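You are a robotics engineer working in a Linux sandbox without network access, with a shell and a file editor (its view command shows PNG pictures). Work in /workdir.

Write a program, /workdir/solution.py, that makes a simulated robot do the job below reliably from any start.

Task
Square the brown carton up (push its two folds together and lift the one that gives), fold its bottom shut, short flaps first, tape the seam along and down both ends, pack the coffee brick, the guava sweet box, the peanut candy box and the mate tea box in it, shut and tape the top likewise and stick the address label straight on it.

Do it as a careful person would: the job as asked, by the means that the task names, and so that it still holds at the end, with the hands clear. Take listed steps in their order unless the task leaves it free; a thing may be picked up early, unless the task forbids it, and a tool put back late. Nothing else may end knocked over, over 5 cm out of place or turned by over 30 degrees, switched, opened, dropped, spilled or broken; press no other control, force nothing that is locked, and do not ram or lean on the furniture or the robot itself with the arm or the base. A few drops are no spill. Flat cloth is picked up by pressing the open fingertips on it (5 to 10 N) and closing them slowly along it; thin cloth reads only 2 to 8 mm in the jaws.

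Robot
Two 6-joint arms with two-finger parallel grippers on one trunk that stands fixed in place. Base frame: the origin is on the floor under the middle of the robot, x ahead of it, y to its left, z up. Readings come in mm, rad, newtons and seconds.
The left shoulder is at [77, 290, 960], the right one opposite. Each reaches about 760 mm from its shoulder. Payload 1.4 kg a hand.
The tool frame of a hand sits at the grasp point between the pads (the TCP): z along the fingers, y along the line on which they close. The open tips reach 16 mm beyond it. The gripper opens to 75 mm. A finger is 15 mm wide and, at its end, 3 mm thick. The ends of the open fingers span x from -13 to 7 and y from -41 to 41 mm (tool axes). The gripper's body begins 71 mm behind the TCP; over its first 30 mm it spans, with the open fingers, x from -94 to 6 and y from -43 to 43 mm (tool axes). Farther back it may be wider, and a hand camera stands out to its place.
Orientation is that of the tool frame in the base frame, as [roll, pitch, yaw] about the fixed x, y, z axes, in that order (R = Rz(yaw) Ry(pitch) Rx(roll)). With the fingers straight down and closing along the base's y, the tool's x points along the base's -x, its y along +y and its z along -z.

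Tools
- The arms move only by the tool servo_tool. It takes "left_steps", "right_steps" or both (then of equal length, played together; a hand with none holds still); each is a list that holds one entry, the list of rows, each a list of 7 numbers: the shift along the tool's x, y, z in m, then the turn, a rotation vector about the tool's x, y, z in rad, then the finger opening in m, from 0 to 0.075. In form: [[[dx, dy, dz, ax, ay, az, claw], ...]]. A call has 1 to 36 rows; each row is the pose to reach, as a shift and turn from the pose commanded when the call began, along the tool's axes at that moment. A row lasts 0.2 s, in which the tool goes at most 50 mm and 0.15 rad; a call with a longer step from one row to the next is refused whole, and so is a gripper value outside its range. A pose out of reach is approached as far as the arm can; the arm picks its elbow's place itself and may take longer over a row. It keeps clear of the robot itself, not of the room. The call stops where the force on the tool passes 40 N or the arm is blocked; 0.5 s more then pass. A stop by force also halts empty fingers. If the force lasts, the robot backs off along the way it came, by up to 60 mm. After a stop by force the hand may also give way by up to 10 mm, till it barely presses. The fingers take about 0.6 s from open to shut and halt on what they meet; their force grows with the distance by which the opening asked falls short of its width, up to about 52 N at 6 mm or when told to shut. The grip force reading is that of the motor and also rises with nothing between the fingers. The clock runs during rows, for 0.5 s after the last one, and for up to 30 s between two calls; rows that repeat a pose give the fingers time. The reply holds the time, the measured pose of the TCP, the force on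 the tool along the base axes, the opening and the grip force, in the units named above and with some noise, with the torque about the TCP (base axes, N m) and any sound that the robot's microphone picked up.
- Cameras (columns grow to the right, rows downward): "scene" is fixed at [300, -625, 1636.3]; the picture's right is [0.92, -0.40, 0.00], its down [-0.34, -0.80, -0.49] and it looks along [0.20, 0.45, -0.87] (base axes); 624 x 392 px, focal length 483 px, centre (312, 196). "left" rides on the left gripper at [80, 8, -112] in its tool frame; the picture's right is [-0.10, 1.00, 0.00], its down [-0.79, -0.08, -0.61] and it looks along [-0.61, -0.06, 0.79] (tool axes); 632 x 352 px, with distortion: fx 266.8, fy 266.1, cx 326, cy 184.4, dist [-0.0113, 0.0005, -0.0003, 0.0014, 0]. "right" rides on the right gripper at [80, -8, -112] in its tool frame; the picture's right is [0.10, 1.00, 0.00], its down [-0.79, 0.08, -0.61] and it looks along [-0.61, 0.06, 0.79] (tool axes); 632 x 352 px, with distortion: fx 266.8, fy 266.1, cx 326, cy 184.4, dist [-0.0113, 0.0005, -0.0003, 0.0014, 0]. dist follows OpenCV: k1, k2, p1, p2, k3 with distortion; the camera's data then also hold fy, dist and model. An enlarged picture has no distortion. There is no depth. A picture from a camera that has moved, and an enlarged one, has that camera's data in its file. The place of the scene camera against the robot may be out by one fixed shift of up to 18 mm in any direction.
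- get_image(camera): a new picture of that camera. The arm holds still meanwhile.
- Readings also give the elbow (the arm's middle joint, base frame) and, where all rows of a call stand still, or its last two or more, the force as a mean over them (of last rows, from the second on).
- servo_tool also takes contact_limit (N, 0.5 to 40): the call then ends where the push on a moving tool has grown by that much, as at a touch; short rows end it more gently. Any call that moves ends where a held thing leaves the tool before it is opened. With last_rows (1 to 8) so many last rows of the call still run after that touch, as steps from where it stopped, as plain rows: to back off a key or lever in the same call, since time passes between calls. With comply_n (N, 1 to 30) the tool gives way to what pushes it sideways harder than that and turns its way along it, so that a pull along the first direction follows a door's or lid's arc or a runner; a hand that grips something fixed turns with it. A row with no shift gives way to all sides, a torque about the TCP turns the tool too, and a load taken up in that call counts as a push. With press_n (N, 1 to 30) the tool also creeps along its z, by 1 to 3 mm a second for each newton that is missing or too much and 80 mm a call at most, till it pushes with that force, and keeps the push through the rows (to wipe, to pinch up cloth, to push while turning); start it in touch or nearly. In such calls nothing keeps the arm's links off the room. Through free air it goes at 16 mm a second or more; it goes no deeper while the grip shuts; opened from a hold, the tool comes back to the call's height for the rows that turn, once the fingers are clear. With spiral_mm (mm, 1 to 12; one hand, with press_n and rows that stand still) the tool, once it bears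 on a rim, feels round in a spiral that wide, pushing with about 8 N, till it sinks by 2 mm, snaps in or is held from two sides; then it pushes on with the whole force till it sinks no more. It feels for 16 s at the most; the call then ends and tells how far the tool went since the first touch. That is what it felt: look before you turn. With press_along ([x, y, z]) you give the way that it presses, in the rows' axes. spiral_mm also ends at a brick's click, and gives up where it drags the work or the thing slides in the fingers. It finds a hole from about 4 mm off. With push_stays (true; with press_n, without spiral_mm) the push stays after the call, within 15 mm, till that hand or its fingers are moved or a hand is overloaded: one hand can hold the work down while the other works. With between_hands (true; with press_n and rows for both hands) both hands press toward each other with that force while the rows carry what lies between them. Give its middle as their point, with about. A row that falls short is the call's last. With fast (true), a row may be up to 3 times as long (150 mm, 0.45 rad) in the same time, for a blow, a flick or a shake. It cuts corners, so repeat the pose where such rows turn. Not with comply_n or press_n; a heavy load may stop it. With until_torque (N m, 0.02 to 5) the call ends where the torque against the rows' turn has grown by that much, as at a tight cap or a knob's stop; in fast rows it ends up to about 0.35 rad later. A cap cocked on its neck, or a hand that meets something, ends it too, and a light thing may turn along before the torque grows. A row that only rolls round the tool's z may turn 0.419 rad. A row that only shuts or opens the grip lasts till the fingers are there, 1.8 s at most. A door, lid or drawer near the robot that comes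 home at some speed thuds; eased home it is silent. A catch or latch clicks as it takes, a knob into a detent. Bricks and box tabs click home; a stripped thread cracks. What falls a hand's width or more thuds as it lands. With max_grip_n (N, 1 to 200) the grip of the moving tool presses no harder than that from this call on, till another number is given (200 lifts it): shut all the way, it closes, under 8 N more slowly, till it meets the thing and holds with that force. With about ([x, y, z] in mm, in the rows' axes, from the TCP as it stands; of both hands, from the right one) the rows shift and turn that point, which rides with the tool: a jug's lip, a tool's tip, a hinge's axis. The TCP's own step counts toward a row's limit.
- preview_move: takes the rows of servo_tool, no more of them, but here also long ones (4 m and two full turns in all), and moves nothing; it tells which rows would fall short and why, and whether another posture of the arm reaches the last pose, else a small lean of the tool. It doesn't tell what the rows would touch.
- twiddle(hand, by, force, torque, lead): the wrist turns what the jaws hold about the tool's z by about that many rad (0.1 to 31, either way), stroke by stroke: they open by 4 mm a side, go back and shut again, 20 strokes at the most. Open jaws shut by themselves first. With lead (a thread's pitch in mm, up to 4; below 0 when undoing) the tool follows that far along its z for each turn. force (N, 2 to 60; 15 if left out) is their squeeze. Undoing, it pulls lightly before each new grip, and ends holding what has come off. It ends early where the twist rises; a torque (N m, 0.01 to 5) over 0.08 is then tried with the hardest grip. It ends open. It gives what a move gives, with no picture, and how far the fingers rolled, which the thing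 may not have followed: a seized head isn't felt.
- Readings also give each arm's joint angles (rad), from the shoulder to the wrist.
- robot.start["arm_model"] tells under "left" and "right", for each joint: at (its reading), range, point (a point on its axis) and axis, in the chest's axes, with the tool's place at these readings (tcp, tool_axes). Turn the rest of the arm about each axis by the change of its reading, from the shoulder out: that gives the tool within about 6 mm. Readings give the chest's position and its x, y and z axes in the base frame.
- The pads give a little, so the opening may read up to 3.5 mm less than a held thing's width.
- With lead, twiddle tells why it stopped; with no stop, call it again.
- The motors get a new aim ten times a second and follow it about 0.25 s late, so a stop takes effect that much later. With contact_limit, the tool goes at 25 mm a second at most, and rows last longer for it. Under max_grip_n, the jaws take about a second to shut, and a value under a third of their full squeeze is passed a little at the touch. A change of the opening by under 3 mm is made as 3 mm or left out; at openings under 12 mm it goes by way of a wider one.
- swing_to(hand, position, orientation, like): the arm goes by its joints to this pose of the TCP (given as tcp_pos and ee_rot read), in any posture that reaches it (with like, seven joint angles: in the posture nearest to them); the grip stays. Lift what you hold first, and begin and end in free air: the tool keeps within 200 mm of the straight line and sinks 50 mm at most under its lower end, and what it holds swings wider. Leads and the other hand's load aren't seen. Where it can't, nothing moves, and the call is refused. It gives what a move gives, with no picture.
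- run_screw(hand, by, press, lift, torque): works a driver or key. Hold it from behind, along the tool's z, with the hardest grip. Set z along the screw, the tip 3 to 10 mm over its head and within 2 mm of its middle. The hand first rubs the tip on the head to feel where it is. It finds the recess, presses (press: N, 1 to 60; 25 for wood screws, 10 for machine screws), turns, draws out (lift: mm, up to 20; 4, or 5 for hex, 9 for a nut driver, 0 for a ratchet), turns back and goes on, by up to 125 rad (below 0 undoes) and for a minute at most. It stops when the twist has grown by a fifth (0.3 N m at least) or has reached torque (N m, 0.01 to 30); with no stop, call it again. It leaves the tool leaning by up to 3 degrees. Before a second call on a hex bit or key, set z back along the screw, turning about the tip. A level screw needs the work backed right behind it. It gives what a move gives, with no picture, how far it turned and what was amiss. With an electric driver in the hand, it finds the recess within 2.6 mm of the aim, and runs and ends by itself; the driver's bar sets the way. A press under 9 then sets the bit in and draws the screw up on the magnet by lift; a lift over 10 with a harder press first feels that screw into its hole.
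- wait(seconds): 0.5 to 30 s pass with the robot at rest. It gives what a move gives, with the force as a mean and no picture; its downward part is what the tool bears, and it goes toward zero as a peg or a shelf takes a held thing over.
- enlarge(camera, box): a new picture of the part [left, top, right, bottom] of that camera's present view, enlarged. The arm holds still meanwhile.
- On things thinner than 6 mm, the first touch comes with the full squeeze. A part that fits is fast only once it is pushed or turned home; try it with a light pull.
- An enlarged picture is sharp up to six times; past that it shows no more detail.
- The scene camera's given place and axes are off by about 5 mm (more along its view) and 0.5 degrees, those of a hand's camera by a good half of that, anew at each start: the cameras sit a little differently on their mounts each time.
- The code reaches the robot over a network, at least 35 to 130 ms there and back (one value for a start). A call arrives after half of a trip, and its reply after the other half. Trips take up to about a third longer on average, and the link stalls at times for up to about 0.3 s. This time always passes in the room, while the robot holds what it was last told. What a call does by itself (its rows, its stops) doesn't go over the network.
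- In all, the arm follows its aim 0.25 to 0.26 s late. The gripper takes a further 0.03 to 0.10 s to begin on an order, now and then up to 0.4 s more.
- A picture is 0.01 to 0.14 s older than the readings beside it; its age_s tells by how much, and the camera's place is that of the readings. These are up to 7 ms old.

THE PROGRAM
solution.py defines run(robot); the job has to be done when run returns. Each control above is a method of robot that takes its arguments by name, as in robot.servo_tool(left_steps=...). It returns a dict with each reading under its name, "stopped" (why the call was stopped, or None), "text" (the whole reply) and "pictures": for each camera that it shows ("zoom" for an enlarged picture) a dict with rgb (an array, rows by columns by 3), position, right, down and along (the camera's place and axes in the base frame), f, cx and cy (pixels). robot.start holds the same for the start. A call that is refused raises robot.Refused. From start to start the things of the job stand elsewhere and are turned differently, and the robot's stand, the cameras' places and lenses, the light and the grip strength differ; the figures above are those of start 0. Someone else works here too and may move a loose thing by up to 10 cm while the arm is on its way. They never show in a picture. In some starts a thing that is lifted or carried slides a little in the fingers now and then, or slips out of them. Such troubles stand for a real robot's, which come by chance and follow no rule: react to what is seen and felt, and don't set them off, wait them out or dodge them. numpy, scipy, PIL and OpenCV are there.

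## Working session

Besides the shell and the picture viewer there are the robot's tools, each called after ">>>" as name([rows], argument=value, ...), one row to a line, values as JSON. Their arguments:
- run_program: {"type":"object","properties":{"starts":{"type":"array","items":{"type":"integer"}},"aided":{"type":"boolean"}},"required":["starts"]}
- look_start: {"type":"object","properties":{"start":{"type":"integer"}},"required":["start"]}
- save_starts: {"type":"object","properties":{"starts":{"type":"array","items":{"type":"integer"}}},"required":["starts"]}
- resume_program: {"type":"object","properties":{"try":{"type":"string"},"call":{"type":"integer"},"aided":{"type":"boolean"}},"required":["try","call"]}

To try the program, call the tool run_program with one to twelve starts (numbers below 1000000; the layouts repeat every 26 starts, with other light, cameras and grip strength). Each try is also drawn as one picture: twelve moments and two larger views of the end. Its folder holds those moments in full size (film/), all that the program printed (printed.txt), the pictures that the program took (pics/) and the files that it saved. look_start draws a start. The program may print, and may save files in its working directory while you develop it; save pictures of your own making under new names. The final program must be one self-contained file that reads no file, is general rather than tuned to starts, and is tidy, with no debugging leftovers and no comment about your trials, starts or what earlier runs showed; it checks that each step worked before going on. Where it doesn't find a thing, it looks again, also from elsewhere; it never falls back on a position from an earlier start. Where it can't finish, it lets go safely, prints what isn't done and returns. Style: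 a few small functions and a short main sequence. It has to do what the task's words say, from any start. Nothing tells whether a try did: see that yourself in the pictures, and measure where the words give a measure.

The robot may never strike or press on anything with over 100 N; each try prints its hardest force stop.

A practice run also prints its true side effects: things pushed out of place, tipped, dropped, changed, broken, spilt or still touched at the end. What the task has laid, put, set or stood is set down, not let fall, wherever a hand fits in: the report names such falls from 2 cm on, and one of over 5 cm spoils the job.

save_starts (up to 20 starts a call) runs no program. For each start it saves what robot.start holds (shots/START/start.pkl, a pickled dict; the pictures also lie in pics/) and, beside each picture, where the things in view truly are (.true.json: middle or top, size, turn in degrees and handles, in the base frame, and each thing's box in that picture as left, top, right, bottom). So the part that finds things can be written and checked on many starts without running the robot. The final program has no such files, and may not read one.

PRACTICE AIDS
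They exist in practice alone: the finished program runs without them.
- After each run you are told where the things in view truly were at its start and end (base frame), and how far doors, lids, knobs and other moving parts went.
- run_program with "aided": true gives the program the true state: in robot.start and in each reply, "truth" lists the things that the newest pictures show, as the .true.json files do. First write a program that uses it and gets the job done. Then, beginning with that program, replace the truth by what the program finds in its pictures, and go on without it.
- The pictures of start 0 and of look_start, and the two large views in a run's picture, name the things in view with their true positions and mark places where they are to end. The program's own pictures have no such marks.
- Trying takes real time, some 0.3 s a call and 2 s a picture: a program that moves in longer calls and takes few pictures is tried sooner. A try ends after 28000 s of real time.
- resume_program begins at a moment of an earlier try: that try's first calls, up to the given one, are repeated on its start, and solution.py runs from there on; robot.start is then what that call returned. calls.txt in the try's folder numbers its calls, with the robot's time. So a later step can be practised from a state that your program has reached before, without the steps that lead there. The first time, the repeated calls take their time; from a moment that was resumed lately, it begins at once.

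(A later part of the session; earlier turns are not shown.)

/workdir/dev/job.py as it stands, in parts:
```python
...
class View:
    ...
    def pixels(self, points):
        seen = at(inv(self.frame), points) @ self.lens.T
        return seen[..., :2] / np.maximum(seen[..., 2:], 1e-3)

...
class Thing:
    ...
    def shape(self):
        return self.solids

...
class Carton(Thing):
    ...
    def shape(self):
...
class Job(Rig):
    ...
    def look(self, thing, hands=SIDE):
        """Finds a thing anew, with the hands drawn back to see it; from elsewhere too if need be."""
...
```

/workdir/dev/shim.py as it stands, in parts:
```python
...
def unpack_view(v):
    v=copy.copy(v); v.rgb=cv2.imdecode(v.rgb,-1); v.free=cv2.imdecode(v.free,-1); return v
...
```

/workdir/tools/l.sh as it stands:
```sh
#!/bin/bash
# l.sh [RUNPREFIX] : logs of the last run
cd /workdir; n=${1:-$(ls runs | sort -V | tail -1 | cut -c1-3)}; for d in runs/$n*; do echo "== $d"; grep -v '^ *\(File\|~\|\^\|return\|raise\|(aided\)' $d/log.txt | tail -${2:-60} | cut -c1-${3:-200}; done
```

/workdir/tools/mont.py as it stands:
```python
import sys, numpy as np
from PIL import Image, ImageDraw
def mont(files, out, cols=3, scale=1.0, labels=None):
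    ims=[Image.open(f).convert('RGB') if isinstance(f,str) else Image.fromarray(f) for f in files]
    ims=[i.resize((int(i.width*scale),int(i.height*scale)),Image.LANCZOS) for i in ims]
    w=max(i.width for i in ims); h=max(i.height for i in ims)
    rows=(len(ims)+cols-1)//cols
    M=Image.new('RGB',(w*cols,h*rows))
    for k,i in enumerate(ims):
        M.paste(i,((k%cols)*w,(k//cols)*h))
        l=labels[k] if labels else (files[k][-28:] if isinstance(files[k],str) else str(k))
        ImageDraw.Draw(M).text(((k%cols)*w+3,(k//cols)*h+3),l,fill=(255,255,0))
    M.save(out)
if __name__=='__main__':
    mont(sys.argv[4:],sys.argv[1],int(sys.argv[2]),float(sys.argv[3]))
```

>>> run_program(starts=[9,5], aided=true)

```text
start 9: the program ran to its end; ended at 757 s after 421 calls; force stops 0; side effects: none; picture: runs/079_start9/film.png
truly, at the start (base frame, mm): brown carton middle [460.0, -200.0, 742.0], turned -90.0 degrees; coffee brick middle [460.0, -15.0, 764.0], turned 89.0 degrees; brown carton inside top [415.0, -200.0, 818.0], turned -90.0 degrees; guava sweet box middle [466.0, 85.0, 761.0], turned 84.0 degrees; peanut candy box middle [375.0, -11.0, 763.0], turned 86.0 degrees; mate tea box middle [380.0, 89.0, 764.0], turned 90.0 degrees; address label middle [572.0, 50.0, 815.0], turned -90.0 degrees; brown carton left bottom flap middle [375.0, -175.0, 748.0], turned to 0.0 degrees (shut 90.0, open 0.0); brown carton front bottom flap middle [371.0, -200.0, 742.0], turned to 0.0 degrees (shut 90.0, open 0.0); brown carton left wall middle [460.0, -175.0, 748.0], turned to 2.0 degrees (shut 90.0, open 0.0); brown carton back bottom flap middle [371.0, -350.0, 751.0], turned to 0.0 degrees (shut 90.0, open 0.0); brown carton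 back wall middle [460.0, -350.0, 751.0], turned to 178.0 degrees (shut 90.0, open 0.0); brown carton left top flap middle [545.0, -175.0, 748.0], turned to 0.0 degrees (shut 90.0, open 0.0); brown carton front top flap middle [549.0, -200.0, 742.0], turned to 0.0 degrees (shut 90.0, open 0.0); brown carton back top flap middle [549.0, -350.0, 751.0], turned to 0.0 degrees (shut 90.0, open 0.0); pantry tray middle [420.0, 37.0, 746.0], turned 87.0 degrees
truly, at the end (base frame, mm): brown carton middle [498.0, -194.0, 792.0], turned -89.0 degrees; coffee brick middle [466.0, -21.0, 764.0], turned 88.0 degrees; guava sweet box middle [466.0, 85.0, 761.0], turned 84.0 degrees; peanut candy box middle [460.0, -244.0, 766.0], turned 91.0 degrees; mate tea box middle [380.0, 89.0, 764.0], turned 90.0 degrees; address label middle [572.0, 50.0, 815.0], turned -90.0 degrees; pantry tray middle [420.0, 37.0, 746.0], turned 87.0 degrees; brown carton left wall middle [421.0, -96.0, 792.0], turned to 87.4 degrees (shut 90.0, open 0.0); brown carton left top flap middle [421.0, -96.0, 877.0], turned to -0.0 degrees (shut 90.0, open 0.0); brown carton left bottom flap middle [423.0, -134.0, 746.0], turned to 89.9 degrees (shut 90.0, open 0.0); label feeder middle [605.0, 50.0, 777.0], turned -90.0 degrees; brown carton front top flap middle [499.0, -194.0, 881.0], turned to -1.4 degrees (shut 90.0, open 0.0); brown carton back bottom flap middle [383.0, -201.0, 742.0], turned to 90.2 degrees (shut 90.0, open 0.0); brown carton back wall middle [345.0, -202.0, 792.0], turned to 92.6 degrees (shut 90.0, open 0.0); brown carton back top flap middle [346.0, -202.0, 881.0], turned to 1.3 degrees (shut 90.0, open 0.0); brown carton right bottom flap middle [421.0, -262.0, 746.0],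 turned to 89.9 degrees (shut 90.0, open 0.0)
truly, parts that move: brown carton left bottom flap turns from 90 (shut) to 0 (open) degrees: 0 at the start, 0 to 130.1 on the way, 89.9 at the end; brown carton front bottom flap turns from 90 (shut) to 0 (open) degrees: 0 at the start, -1.8 to 90.3 on the way, 90.2 at the end; brown carton left wall turns from 90 (shut) to 0 (open) degrees: 2 at the start, 2 to 135 on the way, 87.4 at the end; brown carton back bottom flap turns from 90 (shut) to 0 (open) degrees: 0 at the start, -12.1 to 90.3 on the way, 90.2 at the end; brown carton back wall turns from 90 (shut) to 0 (open) degrees: 178 at the start, 45 to 178 on the way, 92.6 at the end; brown carton left top flap turns from 90 (shut) to 0 (open) degrees: 0 at the start, 0 to 0 on the way, -0 at the end; brown carton front top flap turns from 90 (shut) to 0 (open) degrees: 0 at the start, -13.6 to 1.3 on the way, -1.4 at the end; brown carton back top flap turns from 90 (shut) to 0 (open) degrees: 0 at the start, -1.6 to 1.9 on the way, 1.3 at the end
Once more: the tape gun slipped out of the fingers.
Once more: the coffee brick slipped out of the fingers.
Once more: the fingers didn't get hold of the coffee brick.

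start 5: the program ran to its end; ended at 121 s after 98 calls; force stops 0; side effects: none; picture: runs/079_start5/film.png
truly, at the start (base frame, mm): coffee brick middle [322.0, 60.0, 764.0], turned -88.0 degrees; brown carton inside top [383.0, -222.0, 818.0], turned -88.0 degrees; guava sweet box middle [322.0, -40.0, 761.0], turned -93.0 degrees; peanut candy box middle [408.0, 60.0, 763.0], turned -91.0 degrees; mate tea box middle [408.0, -40.0, 764.0], turned -87.0 degrees; address label middle [522.0, 0.0, 815.0], turned -90.0 degrees; brown carton left bottom flap middle [342.0, -198.0, 748.0], turned to 0.0 degrees (shut 90.0, open 0.0); brown carton front bottom flap middle [339.0, -224.0, 742.0], turned to 0.0 degrees (shut 90.0, open 0.0); brown carton left wall middle [427.0, -195.0, 748.0], turned to 2.0 degrees (shut 90.0, open 0.0); brown carton back bottom flap middle [344.0, -373.0, 751.0], turned to 0.0 degrees (shut 90.0, open 0.0); brown carton back wall middle [433.0, -370.0, 751.0], turned to 178.0 degrees (shut 90.0, open 0.0); brown carton left top flap middle [512.0, -192.0, 748.0], turned to 0.0 degrees (shut 90.0, open 0.0); brown carton front top flap middle [516.0, -217.0, 742.0], turned to 0.0 degrees (shut 90.0, open 0.0); brown carton right bottom flap middle [349.0, -398.0, 744.0], turned to -0.0 degrees (shut 90.0, open 0.0); brown carton right wall middle [434.0, -396.0, 744.0], turned to 2.0 degrees (shut 90.0, open 0.0); brown carton back top flap middle [522.0, -367.0, 751.0], turned to 0.0 degrees (shut 90.0, open 0.0)
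truly, at the end (base frame, mm): brown carton middle [402.0, -246.0, 742.0], turned -90.0 degrees; coffee brick middle [322.0, 60.0, 764.0], turned -88.0 degrees; brown carton inside top [358.0, -246.0, 818.0], turned -90.0 degrees; guava sweet box middle [322.0, -40.0, 761.0], turned -93.0 degrees; peanut candy box middle [408.0, 60.0, 763.0], turned -91.0 degrees; mate tea box middle [408.0, -40.0, 764.0], turned -87.0 degrees; address label middle [522.0, 0.0, 815.0], turned -90.0 degrees; brown carton left bottom flap middle [318.0, -220.0, 748.0], turned to 0.0 degrees (shut 90.0, open 0.0); brown carton left wall middle [402.0, -221.0, 748.0], turned to 2.0 degrees (shut 90.0, open 0.0); brown carton back bottom flap middle [312.0, -395.0, 751.0], turned to 0.0 degrees (shut 90.0, open 0.0); brown carton front bottom flap middle [313.0, -245.0, 742.0], turned to 0.0 degrees (shut 90.0, open 0.0); brown carton right bottom flap middle [316.0, -420.0, 744.0], turned to -0.0 degrees (shut 90.0, open 0.0); brown carton back wall middle [401.0, -396.0, 751.0], turned to 178.0 degrees (shut 90.0, open 0.0); brown carton right wall middle [401.0, -421.0, 744.0], turned to 2.0 degrees (shut 90.0, open 0.0); brown carton left top flap middle [487.0, -222.0, 748.0], turned to 0.0 degrees (shut 90.0, open 0.0); pantry tray middle [365.0, 10.0, 746.0], turned -90.0 degrees
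truly, parts that move: brown carton left bottom flap turns from 90 (shut) to 0 (open) degrees: 0 at the start, 0 to 0 on the way, 0 at the end; brown carton front bottom flap turns from 90 (shut) to 0 (open) degrees: 0 at the start, 0 to 0 on the way, 0 at the end; brown carton left wall turns from 90 (shut) to 0 (open) degrees: 2 at the start, 2 to 2 on the way, 2 at the end; brown carton back bottom flap turns from 90 (shut) to 0 (open) degrees: 0 at the start, 0 to 0 on the way, 0 at the end; brown carton back wall turns from 90 (shut) to 0 (open) degrees: 178 at the start, 178 to 178 on the way, 178 at the end; brown carton left top flap turns from 90 (shut) to 0 (open) degrees: 0 at the start, 0 to 0 on the way, 0 at the end; brown carton front top flap turns from 90 (shut) to 0 (open) degrees: 0 at the start, 0 to 0 on the way, 0 at the end; brown carton right bottom flap turns from 90 (shut) to 0 (open) degrees: -0 at the start, -0 to -0 on the way, -0 at the end
```

```bash
cd /workdir; tools/l.sh
```

```text
== runs/079_start5
CK 0 call 4
[7 t=9] L1 move_gun>take:798 tape (439,-600,740) y0 t0 | was (439,-600,740)
[20 t=26] L2 square_up>move_gun:832 tape (460,-690,740) y15 t0 | was (460,-690,744)
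[23 t=32] L3 square_up>drag:891 carton (431,-295,746) y-88 t90 n0 r0 f0 l0 c2 | was (431,-295,746)
[33 t=47] L4 square_up carton (406,-318,746) y-90 t90 n0 r-0 f0 l0 c2 | was (392,-329,746)
[36 t=51] L5 square_up>drag:891 carton (406,-318,746) y-90 t90 n0 r-0 f0 l0 c2 | was (406,-318,746)
[46 t=62] L6 square_up carton (404,-319,746) y-90 t90 n0 r-0 f0 l0 c2 | was (392,-329,746)
[49 t=66] L7 square_up>drag:891 carton (404,-319,746) y-90 t90 n0 r-0 f0 l0 c2 | was (404,-319,746)
[59 t=77] L8 square_up carton (402,-320,746) y-91 t90 n0 r-0 f0 l0 c2 | was (392,-329,746)
[62 t=81] L9 square_up>drag:891 carton (402,-320,746) y-91 t90 n0 r-0 f0 l0 c2 | was (402,-320,746)
[72 t=92] L10 square_up carton (402,-321,746) y-91 t90 n0 r-0 f0 l0 c2 | was (392,-329,746)
[75 t=95] L11 square_up>drag:891 carton (402,-321,746) y-91 t90 n0 r-0 f0 l0 c2 | was (402,-321,746)
[85 t=106] L12 square_up carton (402,-321,746) y-91 t90 n0 r-0 f0 l0 c2 | was (392,-329,746)
[88 t=110] L13 square_up>drag:891 carton (402,-321,746) y-91 t90 n0 r-0 f0 l0 c2 | was (402,-321,746)
[98 t=121] L14 square_up carton (402,-321,746) y-90 t90 n0 r-0 f0 l0 c2 | was (392,-329,746)
Traceback (most recent call last):
job.Trouble: the carton didn't come right in 6 tries

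real 169 s, sim 121 s, 98 calls
== runs/079_start9
CK 0 call 4
[7 t=9] L1 move_gun>take:798 tape (489,-550,740) y0 t0 | was (489,-550,740)
[24 t=28] L2 square_up>move_gun:832 tape (510,-677,740) y15 t0 | was (511,-675,742)
[27 t=34] L3 square_up>drag:891 carton (460,-275,746) y-90 t90 n0 r0 f0 l0 c2 | was (460,-275,746)
[37 t=48] L4 square_up carton (446,-295,746) y-89 t90 n0 r0 f0 l0 c2 | was (442,-306,746)
[40 t=51] L5 square_up>drag:891 carton (446,-295,746) y-89 t90 n0 r0 f0 l0 c2 | was (446,-295,746)
[50 t=62] L6 square_up carton (444,-301,746) y-89 t90 n0 r0 f0 l0 c2 | was (442,-306,746)
[77 t=113] L7 square_up carton (432,-278,818) y-90 t90 n1 r-0 f0 l0 c81 | was (444,-268,818)
CK 1 call 77
[96 t=151] L8 shut_bottom>set_upright:1111 carton (421,-196,866) y-87 t0 n1 r-0 f0 l0 c77 | was (420,-205,866)
[112 t=180] L9 shut_bottom>fold_flaps:1118 carton (433,-198,866) y-94 t0 n1 r21 f-2 l0 c84 | was (421,-196,866)
[128 t=210] L10 shut_bottom>fold_flaps:1118 carton (437,-195,866) y-91 t0 n-2 r21 f-2 l19 c82 | was (433,-198,866)
[143 t=231] L11 fold_flaps>reposition:1107 carton (428,-217,866) y-87 t0 n-1 r21 f-1 l20 c81 | was (420,-205,866)
[155 t=254] L12 shut_bottom>fold_flaps:1120 carton (431,-216,866) y-87 t0 n-1 r70 f-2 l68 c87 | was (428,-217,866)
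[174 t=301] L13 shut_bottom>fold_flaps:1122 carton (434,-223,866) y-87 t0 n-1 r83 f40 l88 c92 | was (431,-216,866)
[191 t=329] L14 shut_bottom>fold_flaps:1124 carton (426,-221,866) y-48 t0 n41 r88 f32 l88 c87 | was (420,-217,866)
CK 2 call 191
[194 t=334] L15 move_gun>take:798 tape (510,-677,740) y15 t0 | was (510,-677,740)
[211 t=352] L16 tape>move_gun:832 tape (492,-573,740) y44 t0 | was (490,-571,745)
[222 t=375] L17 tape carton (427,-222,866) y-48 t0 n90 r90 f90 l90 c87 | was (426,-221,866)
[225 t=377] L18 tape>take:798 tape (492,-573,740) y44 t0 | was (492,-573,740)
[270 t=471] L19 tape carton (438,-218,866) y-42 t0 n90 r90 f90 l90 c88 | was (427,-222,866)
[281 t=487] L20 tape carton (438,-218,866) y-42 t0 n90 r90 f90 l90 c88 | was (438,-218,866)
[284 t=490] L21 tape>take:798 tape (492,-578,740) y44 t0 | was (493,-576,741)
  # 315 tape>put_down:812 heard: thud
  # 315 tape>put_down:812 stopped in row 3 (right hand): the held thing left the tool; the commanded pose is now the measured one
PRINT Once more: the tape gun slipped out of the fingers.
[326 t=579] L22 tape carton (444,-210,866) y-35 t0 n90 r90 f90 l90 c88 | was (438,-218,866)
CK 3 call 326
!! reach turn_over>tip_over:1155 right -5 joint 4 row 12 / 13
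[342 t=613] L23 turn_over carton (413,-205,818) y-85 t90 n1 r0 f-1 l-0 c93 | was (420,-205,818)
[360 t=649] L24 turn_over>set_upright:1111 carton (419,-199,792) y-88 t0 n1 r0 f-1 l-0 c93 | was (420,-205,794)
CK 4 call 360
[365 t=663] L25 take_box>take:798 peanut (375,-11,744) y86 t0 | was (375,-11,744)
[379 t=685] L26 pack peanut (460,-244,747) y91 t0 | was (461,-242,745)
[384 t=695] L27 pack carton (421,-199,792) y-89 t0 n1 r0 f-1 l-0 c93 | was (419,-199,792)
[389 t=706] L28 take_box>take:798 coffee (460,-15,744) y89 t0 | was (460,-15,744)
  # 393 bring_near>take_box:1288 stopped in row 3 (left hand): the held thing left the tool; the commanded pose is now the measured one
PRINT Once more: the coffee brick slipped out of the fingers.
[406 t=732] L29 pack coffee (468,-21,744) y87 t0 | was (465,-19,804)
[410 t=737] L30 take_box>take:798 coffee (468,-21,744) y87 t0 | was (468,-21,744)
PRINT Once more: the fingers didn't get hold of the coffee brick.
  # 421 pack left hand out of reach, approached as far as the arm can: row 20 (row 20: the arm would meet the other arm; short by 25.0 mm and 0.105 rad)
ling of the above exception, another exception occurred:

Traceback (most recent call last):
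job.Trouble: the left arm was stopped on its way

real 1275 s, sim 757 s, 421 calls
```

```bash
cd /workdir; awk '$1>=222 && $1<=320' runs/079_start9/trace.txt | cut -c1-150
```

```text
223 t377 take:797 |r (469,-615,809) e(-2,2,2) F(0,2,1) w60 
226 t378 take:801 |r (469,-619,790) e(-2,-2,0) F(0,0,1) w60 
227 t379 take:802 |r (473,-619,791) e(2,-2,0) F(-3,4,0) w60 
228 t380 take:802 |r (468,-613,789) e(-3,4,-1) F(0,0,1) w60 
229 t382 take:803 |r (472,-615,752) e(1,2,1) F(0,1,1) w60 
230 t384 take:803 |r (472,-614,751) e(1,3,-1) F(0,-2,3) w22 
231 t385 tape:1259 |r (475,-620,812) e(4,-3,0) F(1,0,-5) w22 
232 t391 draw_tape:1219 |r (595,-383,1173) e(-4,2,0) F(2,-1,-2) w22 
233 t392 draw_tape:1219 |r (595,-384,1100) e(-3,1,-3) F(4,-4,-3) w22 
234 t394 draw_tape:1220 |r (577,-360,1040) e(-2,3,0) F(3,-2,-3) w22 
235 t395 draw_tape:1220 |r (579,-364,1041) e(1,-1,1) F(2,-2,-3) w22 
236 t396 draw_tape:1220 |r (579,-363,1041) e(0,0,1) F(0,0,-4) w22 
237 t400 draw_tape:1222 |r (551,-332,1096) e(5,-3,2) F(-3,1,-6) w22 rip, rip, rip
238 t402 draw_tape:1224 |r (555,-337,1125) e(0,0,0) F(2,-2,-4) w22 
239 t403 draw_tape:1225 |r (526,-302,1126) e(1,1,-3) F(2,-1,-3) w22 
240 t404 draw_tape:1225 |r (526,-305,1132) e(1,-2,3) F(1,0,-5) w22 
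241 t405 draw_tape:1225 |r (523,-302,1126) e(-2,1,-3) F(1,-1,-4) w22 
242 t409 draw_tape:1226 |r (483,-257,1117) e(8,0,20) F(3,-1,3) w22 rip, rip
243 t411 hold_aside:1194 |l (392,-187,940) e(0,1,-2) F(1,-1,0) w56 
244 t413 hold_aside:1195 |l (465,-177,947) e(3,1,0) F(-4,3,0) w0 
245 t416 hold_aside:1196 |l (459,-174,912) e(-2,-12,40) F(-4,6,18) w0 
247 t426 draw_tape:1228 |r (326,-81,1101) e(11,0,26) F(1,0,3) w22 
248 t428 draw_tape:1230 |r (269,-19,1090) e(1,0,1) F(0,0,-3) w22 rip
249 t430 draw_tape:1231 |r (272,-22,1053) e(2,-1,2) F(-1,0,-3) w22 
250 t431 draw_tape:1231 |r (270,-19,1052) e(0,1,0) F(0,0,-3) w22 
251 t432 draw_tape:1231 |r (271,-21,1053) e(1,0,1) F(0,-1,-5) w22 
252 t435 draw_tape:1232 |r (282,-26,1032) e(-4,26,31) F(-12,8,12) w22 rip
253 t439 draw_tape:1234 |r (277,-27,1131) e(-2,2,4) F(-1,1,-5) w22 
254 t440 draw_tape:1235 |l (473,-143,958) e(5,0,-1) F(3,-2,0) w0 
255 t443 tape:1259 |l (431,-72,988) e(0,-1,-1) F(2,0,-1) w75 
256 t451 put_down:812 |r (254,-43,1299) e(1,2,5) F(0,-1,-5) w22 snap
257 t458 put_down:812 |r (467,-624,972) e(0,-3,2) F(-2,3,-6) w22 
258 t460 put_down:812 |r (473,-615,784) e(0,0,3) F(0,0,-3) w22 
259 t461 put_down:813 |r (471,-616,780) e(-1,-1,0) F(1,0,-4) w22 
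260 t462 put_down:814 |r (473,-618,752) e(0,-3,-3) F(-4,4,-4) w22 
261 t463 put_down:816 |r (473,-618,748) e(0,-2,-2) F(3,-3,7) w22 
262 t464 put_down:817 |r (472,-617,747) e(-1,-2,-4) F(1,-1,3) w60 
263 t465 put_down:818 |r (474,-619,804) e(2,-4,-7) F(1,-1,-1) w60 
264 t467 tape:1259 |l (384,-83,997) e(-2,2,1) F(1,-1,0) w75 
265 t468 tape:1259 |l (386,-83,995) e(0,2,0) F(3,-1,0) w75 
266 t470 tape:1259 |r (359,-364,981) e(-1,-1,-3) F(0,-1,0) w75 
267 t471 tape:1259 |r (361,-365,983) e(1,-2,-1) F(0,-2,0) w75 
271 t476 hold_shut:1182 |l (416,-196,1071) e(1,2,1) F(-3,2,-3) w75 
272 t477 hold_shut:1182 |l (414,-189,992) e(-2,9,-8) F(2,-3,0) w75 
273 t478 hold_shut:1183 |l (418,-203,1010) e(3,-5,10) F(-2,3,-2) w75 
274 t479 hold_shut:1183 |l (416,-199,999) e(0,-1,-1) F(-1,1,1) w75 
275 t481 hold_shut:1184 |l (413,-198,959) e(-3,0,-1) F(0,2,1) w75 
276 t482 hold_shut:1185 |l (414,-200,934) e(-2,-1,-1) F(0,1,1) w55 
277 t485 hold_shut:1186 |l (412,-204,917) e(21,-37,45) F(0,0,16) w55 
278 t486 tape:1259 |r (370,-358,984) e(-1,0,0) F(-1,-3,-1) w75 
279 t487 tape:1259 |r (371,-360,983) e(1,-1,-1) F(0,-2,0) w75 
282 t490 take:797 |r (472,-619,811) e(1,1,3) F(-2,3,0) w60 
285 t491 take:801 |r (470,-622,791) e(0,0,1) F(-2,2,0) w60 
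286 t493 take:803 |r (472,-622,753) e(1,0,1) F(0,-1,1) w60 
287 t494 take:803 |r (471,-623,752) e(1,-1,0) F(-2,3,2) w22 
288 t495 tape:1259 |r (472,-625,812) e(1,-3,0) F(0,1,-6) w22 
289 t502 draw_tape:1219 |r (619,-358,1178) e(-4,4,3) F(-1,0,-5) w22 
290 t503 draw_tape:1219 |r (620,-361,1106) e(-3,2,1) F(2,-2,-3) w22 
291 t505 draw_tape:1220 |r (602,-342,1044) e(-1,1,1) F(4,-2,-3) w22 
292 t506 draw_tape:1220 |r (603,-344,1043) e(0,0,0) F(3,-3,-2) w22 
293 t510 draw_tape:1222 |r (571,-315,1098) e(3,-2,1) F(-3,2,-6) w22 rip, rip
294 t512 draw_tape:1224 |r (576,-320,1127) e(0,0,-2) F(4,-1,-2) w22 
295 t513 draw_tape:1225 |r (541,-289,1130) e(-2,1,-2) F(2,0,-3) w22 
296 t514 draw_tape:1225 |r (545,-291,1135) e(2,-1,3) F(-1,0,-5) w22 
297 t515 draw_tape:1225 |r (541,-288,1127) e(-2,1,-6) F(1,0,-4) w22 
298 t519 draw_tape:1226 |r (496,-248,1118) e(6,1,17) F(2,-2,2) w22 rip, rip
299 t520 hold_aside:1194 |l (397,-194,938) e(-1,-3,-4) F(1,-2,-1) w55 
300 t523 hold_aside:1195 |l (468,-172,945) e(0,-2,-2) F(-3,2,0) w0 
301 t526 hold_aside:1196 |l (462,-168,912) e(-1,-16,42) F(-2,4,18) w0 
303 t536 draw_tape:1228 |r (316,-87,1103) e(9,3,30) F(0,0,3) w22 rip
304 t538 draw_tape:1230 |r (257,-30,1090) e(1,1,-1) F(0,0,-3) w22 
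305 t540 draw_tape:1231 |r (258,-34,1054) e(0,-1,1) F(0,0,-2) w22 
306 t540 draw_tape:1231 |r (257,-31,1056) e(-1,2,2) F(-1,-2,-7) w22 
307 t541 draw_tape:1231 |r (258,-34,1053) e(0,0,0) F(0,0,-3) w22 
308 t545 draw_tape:1232 |r (271,-37,1036) e(-6,24,32) F(-13,6,11) w22 rip
309 t548 draw_tape:1234 |r (268,-40,1131) e(1,1,1) F(-1,-2,-6) w22 
310 t550 draw_tape:1235 |l (466,-139,962) e(-1,-4,3) F(2,-2,0) w0 
311 t552 tape:1259 |l (396,-81,996) e(0,0,0) F(2,-1,-1) w75 
312 t560 put_down:812 |r (264,-35,1207) e(-3,6,7) F(1,-1,-5) w22 snap
313 t563 put_down:812 |r (332,-339,1049) e(2,1,-1) F(0,0,-5) w22 
314 t567 put_down:812 |r (461,-634,883) e(3,-2,2) F(-3,4,-6) w22 
315 t569 put_down:812 |r (480,-618,791) e(10,3,7) F(1,-2,0) w0 thud
316 t570 withdraw:790 |l (395,-81,995) e(-1,0,-1) F(1,-1,1) w75 
317 t571 withdraw:791 |l (396,-44,1036) e(-1,-1,0) F(0,-1,-2) w75 
318 t572 withdraw:790 |r (480,-618,791) e(0,0,0) F(0,-1,0) w16 
319 t574 withdraw:791 |r (472,-629,854) e(2,-3,5) F(-2,4,0) w16 
320 t575 tape:1259 |l (392,-79,995) e(-4,2,-1) F(1,0,1) w75 
```

View /workdir/runs/079_start9/film.png

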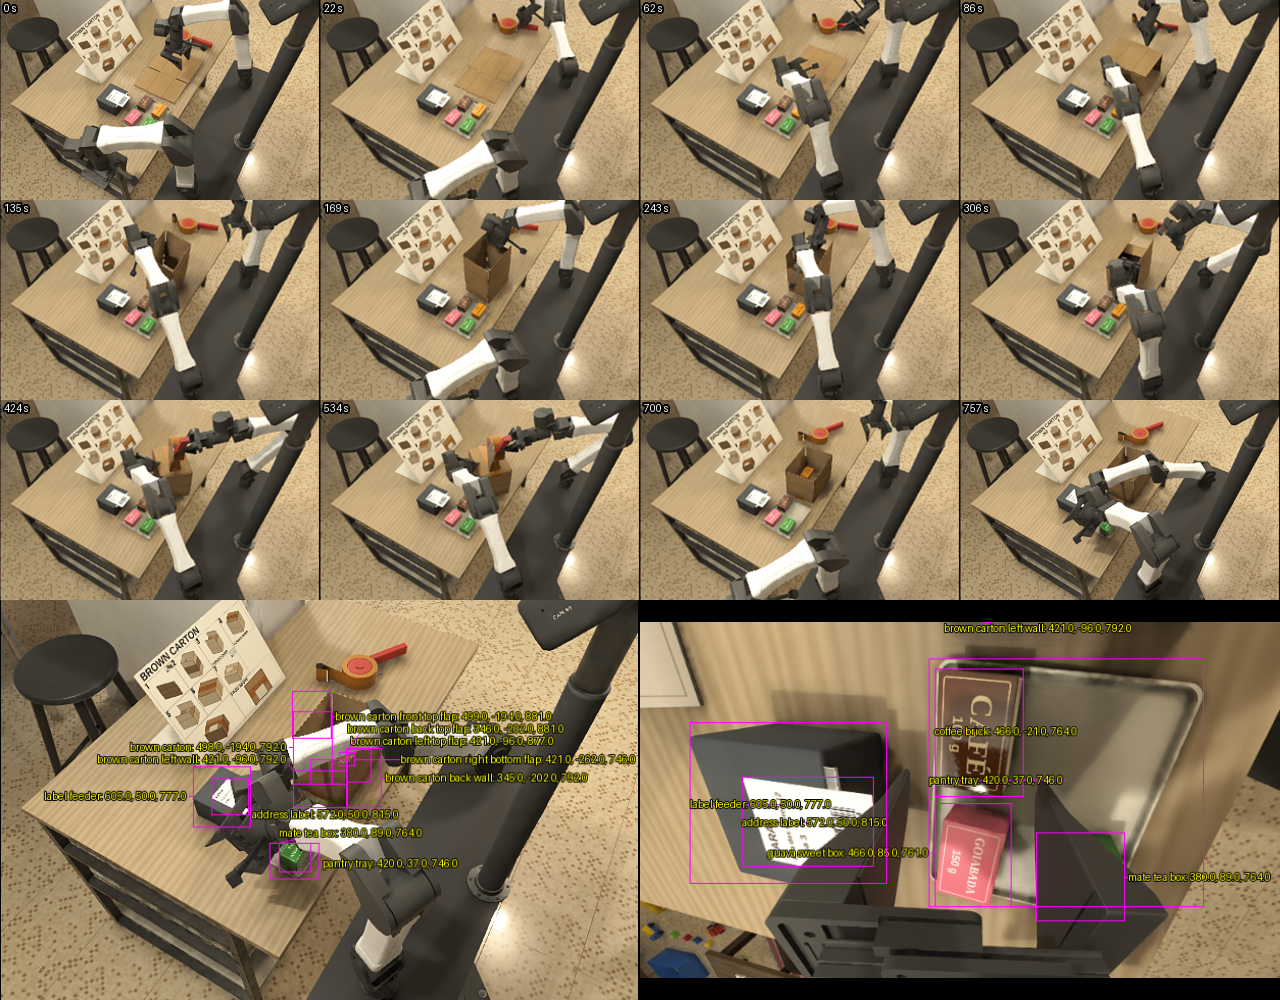

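```bash
cd /workdir; cat > tools/see.py <<'E'
"""see.py RUNDIR COLS SCALE look[:view,view]... -> view/m.png"""
import sys; sys.path.insert(0,'/workdir/dev'); sys.path.insert(0,'/workdir/tools')
from shim import *
from mont import mont
def load(d,k):
    L=pickle.load(open(f'{d}/look{int(k):03d}.pkl','rb')); L['views']=[unpack_view(v) for v in L['views']]; return L
if __name__=='__main__':
    ims=[];lab=[]
    for a in sys.argv[4:]:
        k,_,w=a.partition(':'); V=load(sys.argv[1],k)['views']
        for i in (map(int,w.split(',')) if w else range(len(V))):
            im=V[i].rgb; f=min(632/im.shape[1],400/im.shape[0]); ims.append(cv2.resize(im,None,fx=f,fy=f,interpolation=cv2.INTER_AREA)); lab.append(f'L{k} {V[i].camera}')
    mont(ims,'/workdir/view/m.png',int(sys.argv[2]),float(sys.argv[3]),lab)
E
python3 tools/see.py runs/079_start9 3 0.9 19 22 | tail -1
```

```text
(no output)
```

View /workdir/view/m.png

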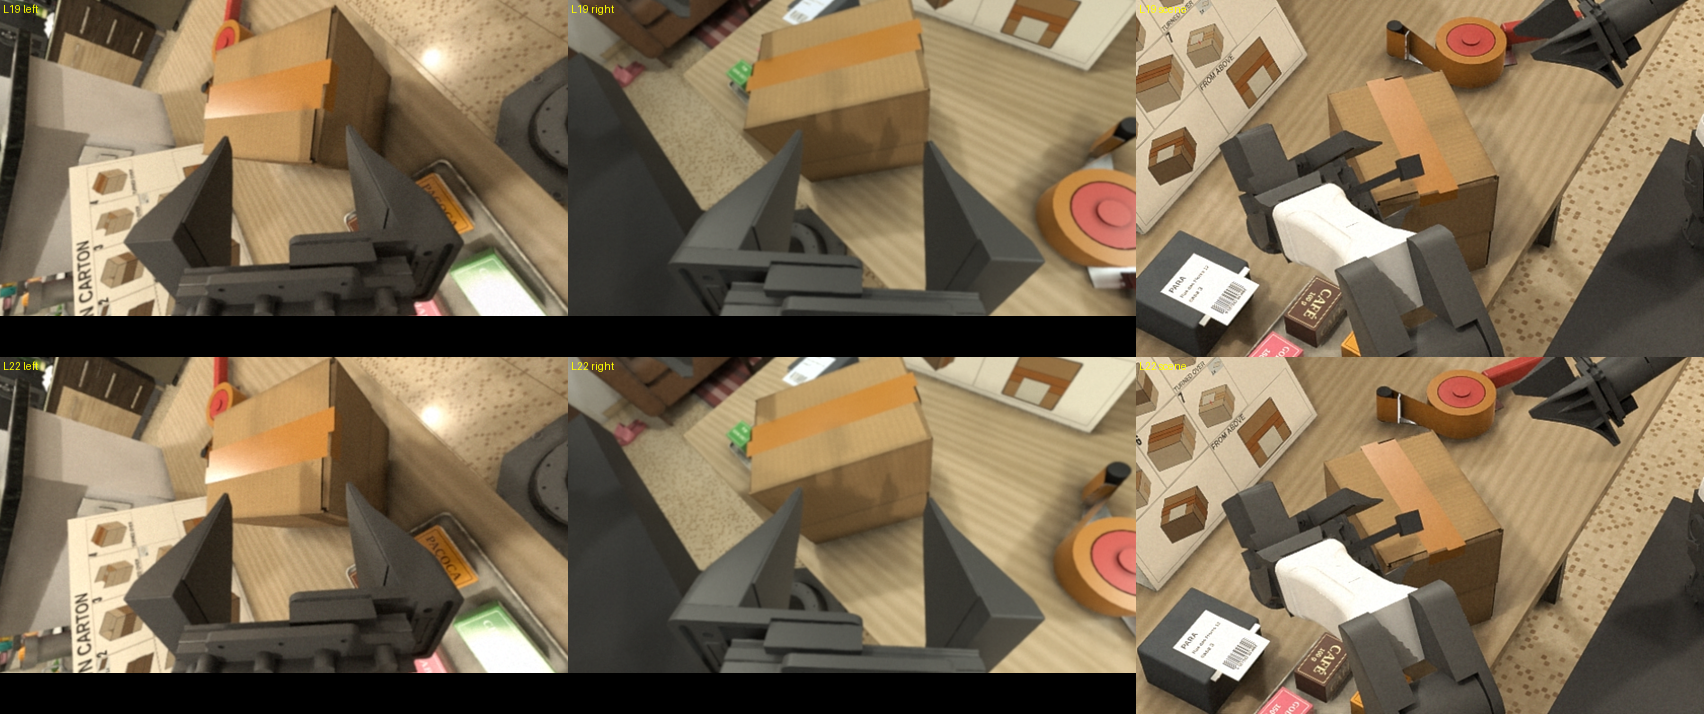

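```bash
cd /workdir; cat > /tmp/t2.py <<'E'
import sys; sys.path.insert(0,'/workdir/tools')
from see import *
def ortho(v,F,xs,ys,z,k=3):
    gx,gy=np.meshgrid(np.arange(xs[0],xs[1],1/k),np.arange(ys[1],ys[0],-1/k)); P=at(F,np.stack([gx,gy,gx*0+z],-1)); uv=v.pixels(P).astype(np.float32)
    im=cv2.remap(v.rgb,uv[...,0],uv[...,1],cv2.INTER_CUBIC)
    for x in range(-160,200,20):
        for y in range(-80,90,20): cv2.circle(im,(int((x-xs[0])*k),int((ys[1]-y)*k)),1 if x%100 or y else 3,(0,255,255),-1)
    return im
ims=[]
for k,i in ((2,0),(16,0),(15,0),(21,0),(16,1),(2,1)):
    L=load('runs/079_start9',k); v=L['views'][i]; F=L['true'][0]; print(k,i,I(at(inv(F),v.frame[:3,3])))
    im=v.rgb.copy()
    c=v.pixels(at(F,(100,-20,25))).astype(int); r=90 if i==0 else 150
    im=cv2.getRectSubPix(im,(2*r,int(1.5*r)),tuple(map(float,c))); ims.append(cv2.resize(im,(600,450),interpolation=cv2.INTER_CUBIC))
mont(ims,'view/m.png',3,1.0)
E
python3 /tmp/t2.py
```

```text
2 0 (-222,60,318)
16 0 (-222,45,315)
15 0 (-179,-25,124)
21 0 (0,-5,211)
16 1 (484,1214,1159)
2 1 (-156,1401,1159)
```

View /workdir/view/m.png

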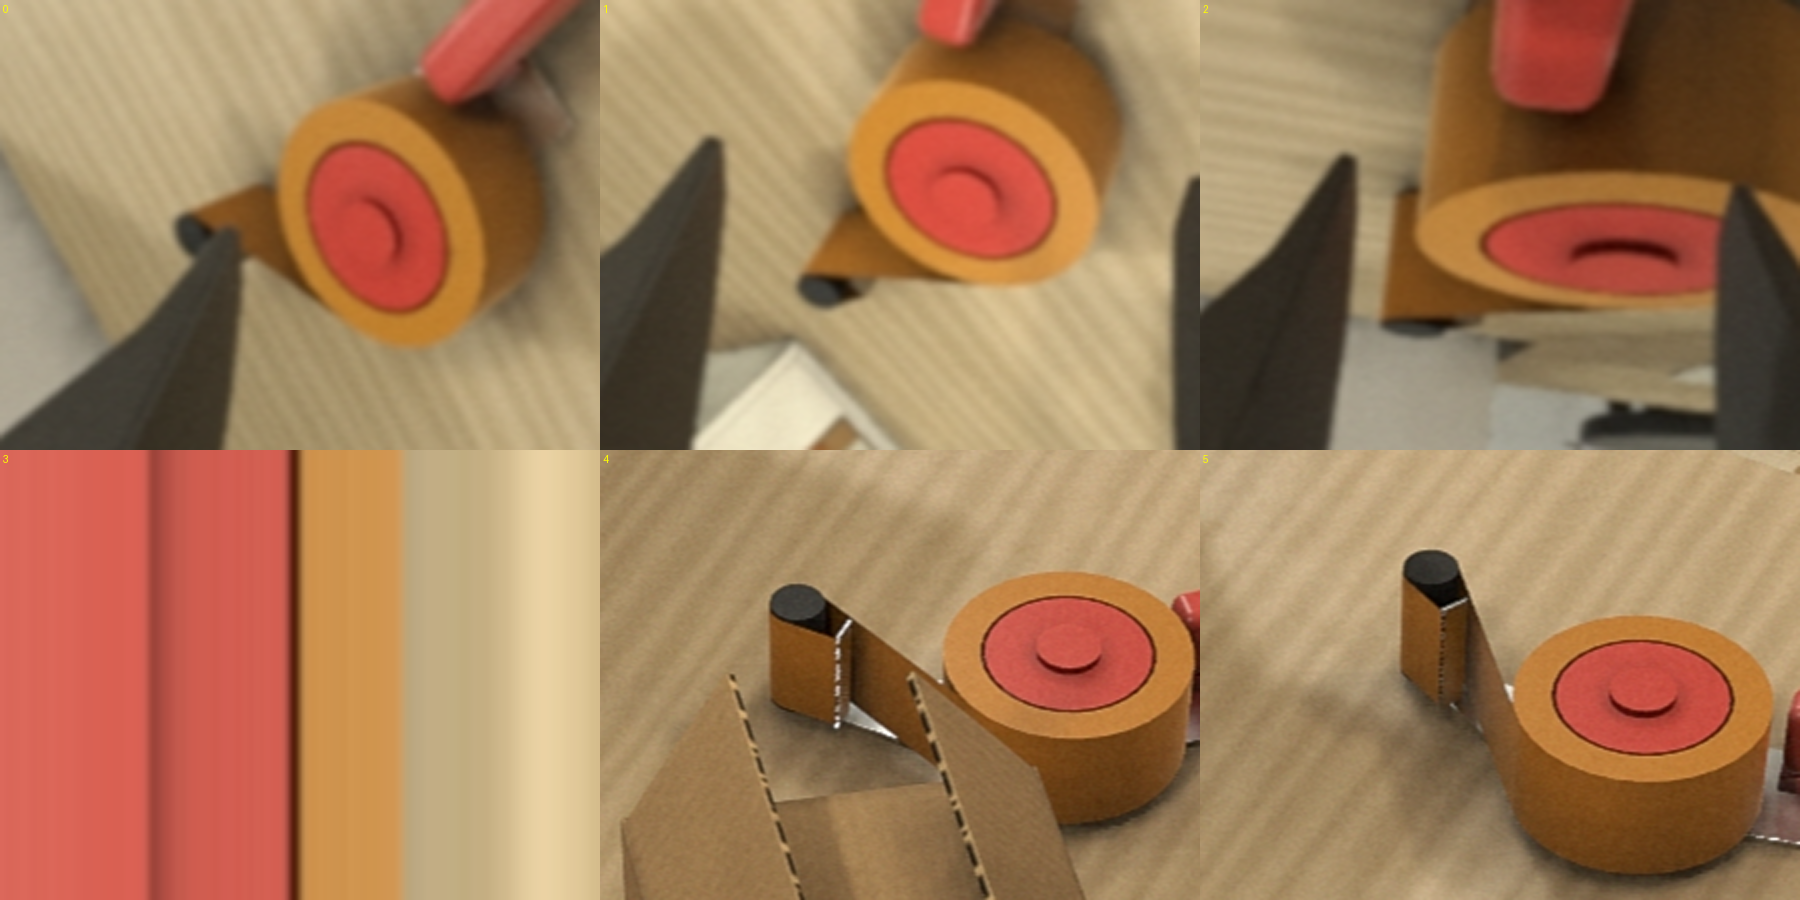

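```bash
cd /workdir; awk '$1>=361 && $1<=415' runs/079_start9/trace.txt | cut -c1-120; python3 - <<'E'
import sys; sys.path.insert(0,'/workdir/tools')
from see import *
L=load('runs/079_start9',21); print(L['truth']['red tape gun'])
E
```

```text
361 t654 park:716 |l (199,489,929) e(-1,-1,-1) F(2,2,1) w75 
362 t662 take:797 |r (375,7,1011) e(-1,-2,1) F(-2,-3,-1) w75 
363 t663 take:797 |r (374,1,824) e(-2,-2,3) F(-3,-3,0) w72 
366 t664 take:801 |r (374,2,805) e(-2,-1,0) F(0,1,1) w72 
367 t666 take:803 |r (377,3,767) e(1,0,1) F(-1,-1,-1) w72 
368 t669 take:803 |r (377,4,765) e(1,1,-1) F(-1,-1,1) w45 
369 t671 take_box:1288 |r (377,4,822) e(1,1,1) F(0,1,-3) w45 
370 t673 put_in:1329 |r (379,10,1013) e(3,1,2) F(3,3,0) w45 
371 t675 put_in:1329 |r (436,-206,972) e(1,0,2) F(1,1,0) w45 
372 t677 put_in:1330 |r (455,-230,822) e(-1,-2,2) F(0,0,0) w45 
373 t678 put_in:1331 |r (459,-225,819) e(3,2,-1) F(-2,-1,-1) w45 
374 t679 put_in:1331 |r (454,-230,818) e(-2,-2,-2) F(1,0,-3) w45 
375 t681 put_in:1332 |r (455,-229,775) e(-1,-1,0) F(0,1,0) w45 
376 t682 put_in:1336 |r (456,-228,773) e(0,0,-2) F(-1,-1,1) w55 
377 t685 put_in:1337 |r (434,-205,967) e(-1,2,-3) F(0,0,-1) w55 
380 t693 pack:1360 |r (351,-338,1055) e(-2,1,1) F(0,-2,0) w55 
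381 t694 pack:1360 |r (353,-340,984) e(-1,0,0) F(0,1,0) w75 
382 t695 pack:1360 |r (354,-342,982) e(1,-3,-1) F(0,0,1) w75 
385 t700 park:716 |r (200,-486,932) e(0,4,2) F(0,0,-1) w75 
386 t705 take:797 |l (455,-28,893) e(-4,1,0) F(-2,0,0) w75 
387 t706 take:797 |l (454,-29,823) e(-6,0,0) F(0,1,1) w72 
390 t707 take:801 |l (458,-30,806) e(-1,-1,0) F(0,1,0) w72 
391 t709 take:803 |l (459,-29,768) e(-1,0,0) F(0,0,2) w72 
392 t711 take:803 |l (459,-29,766) e(-1,0,-2) F(-2,1,1) w50 
393 t713 take_box:1288 |l (461,-32,828) e(1,-3,5) F(1,-1,-1) w36 
394 t714 withdraw:790 |l (460,-32,827) e(-1,0,-1) F(0,0,0) w52 
395 t715 withdraw:791 |l (458,-6,879) e(1,-1,0) F(0,-1,-1) w52 
396 t716 withdraw:790 |r (198,-487,932) e(0,0,0) F(0,1,0) w75 
397 t718 withdraw:791 |r (199,-486,993) e(1,1,0) F(-1,2,0) w75 
398 t723 pack:1366 |l (450,55,976) e(0,0,0) F(1,0,0) w52 
399 t724 pack:1366 |l (451,56,910) e(1,0,4) F(0,-1,1) w75 
400 t725 pack:1366 |l (451,56,910) e(1,0,4) F(0,0,1) w75 
401 t730 pack:1366 |r (432,-39,999) e(1,6,1) F(-4,-2,-2) w75 
402 t731 pack:1366 |r (426,-45,929) e(-6,0,2) F(1,-1,0) w75 
403 t732 pack:1366 |r (429,-42,928) e(-3,3,1) F(0,0,1) w75 
407 t736 park:716 |l (201,489,930) e(1,-1,0) F(1,1,0) w75 
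408 t737 take:797 |r (465,-8,821) e(-4,-1,-2) F(-3,-2,0) w72 
411 t738 take:801 |r (467,-9,804) e(-1,-2,-3) F(2,2,0) w72 
412 t739 take:802 |r (471,-5,810) e(2,2,3) F(-3,-4,0) w72 
413 t740 take:802 |r (465,-11,800) e(-4,-4,-7) F(2,4,0) w72 
414 t742 take:803 |r (469,-7,766) e(0,0,-2) F(-1,-1,0) w72 
415 t744 take:803 |r (468,-7,761) e(-1,0,-7) F(1,2,1) w53 
{'name': 'red tape gun', 'centre': [492.0, -578.0, 769.0], 'size': [307.0, 125.0, 58.0], 'yaw': 44.0, 'tilt': 0, 'foot_top_z': [740.0, 798.0], 'handles': [[436.0, -655.0, 769.0]], 'n': 284}
```

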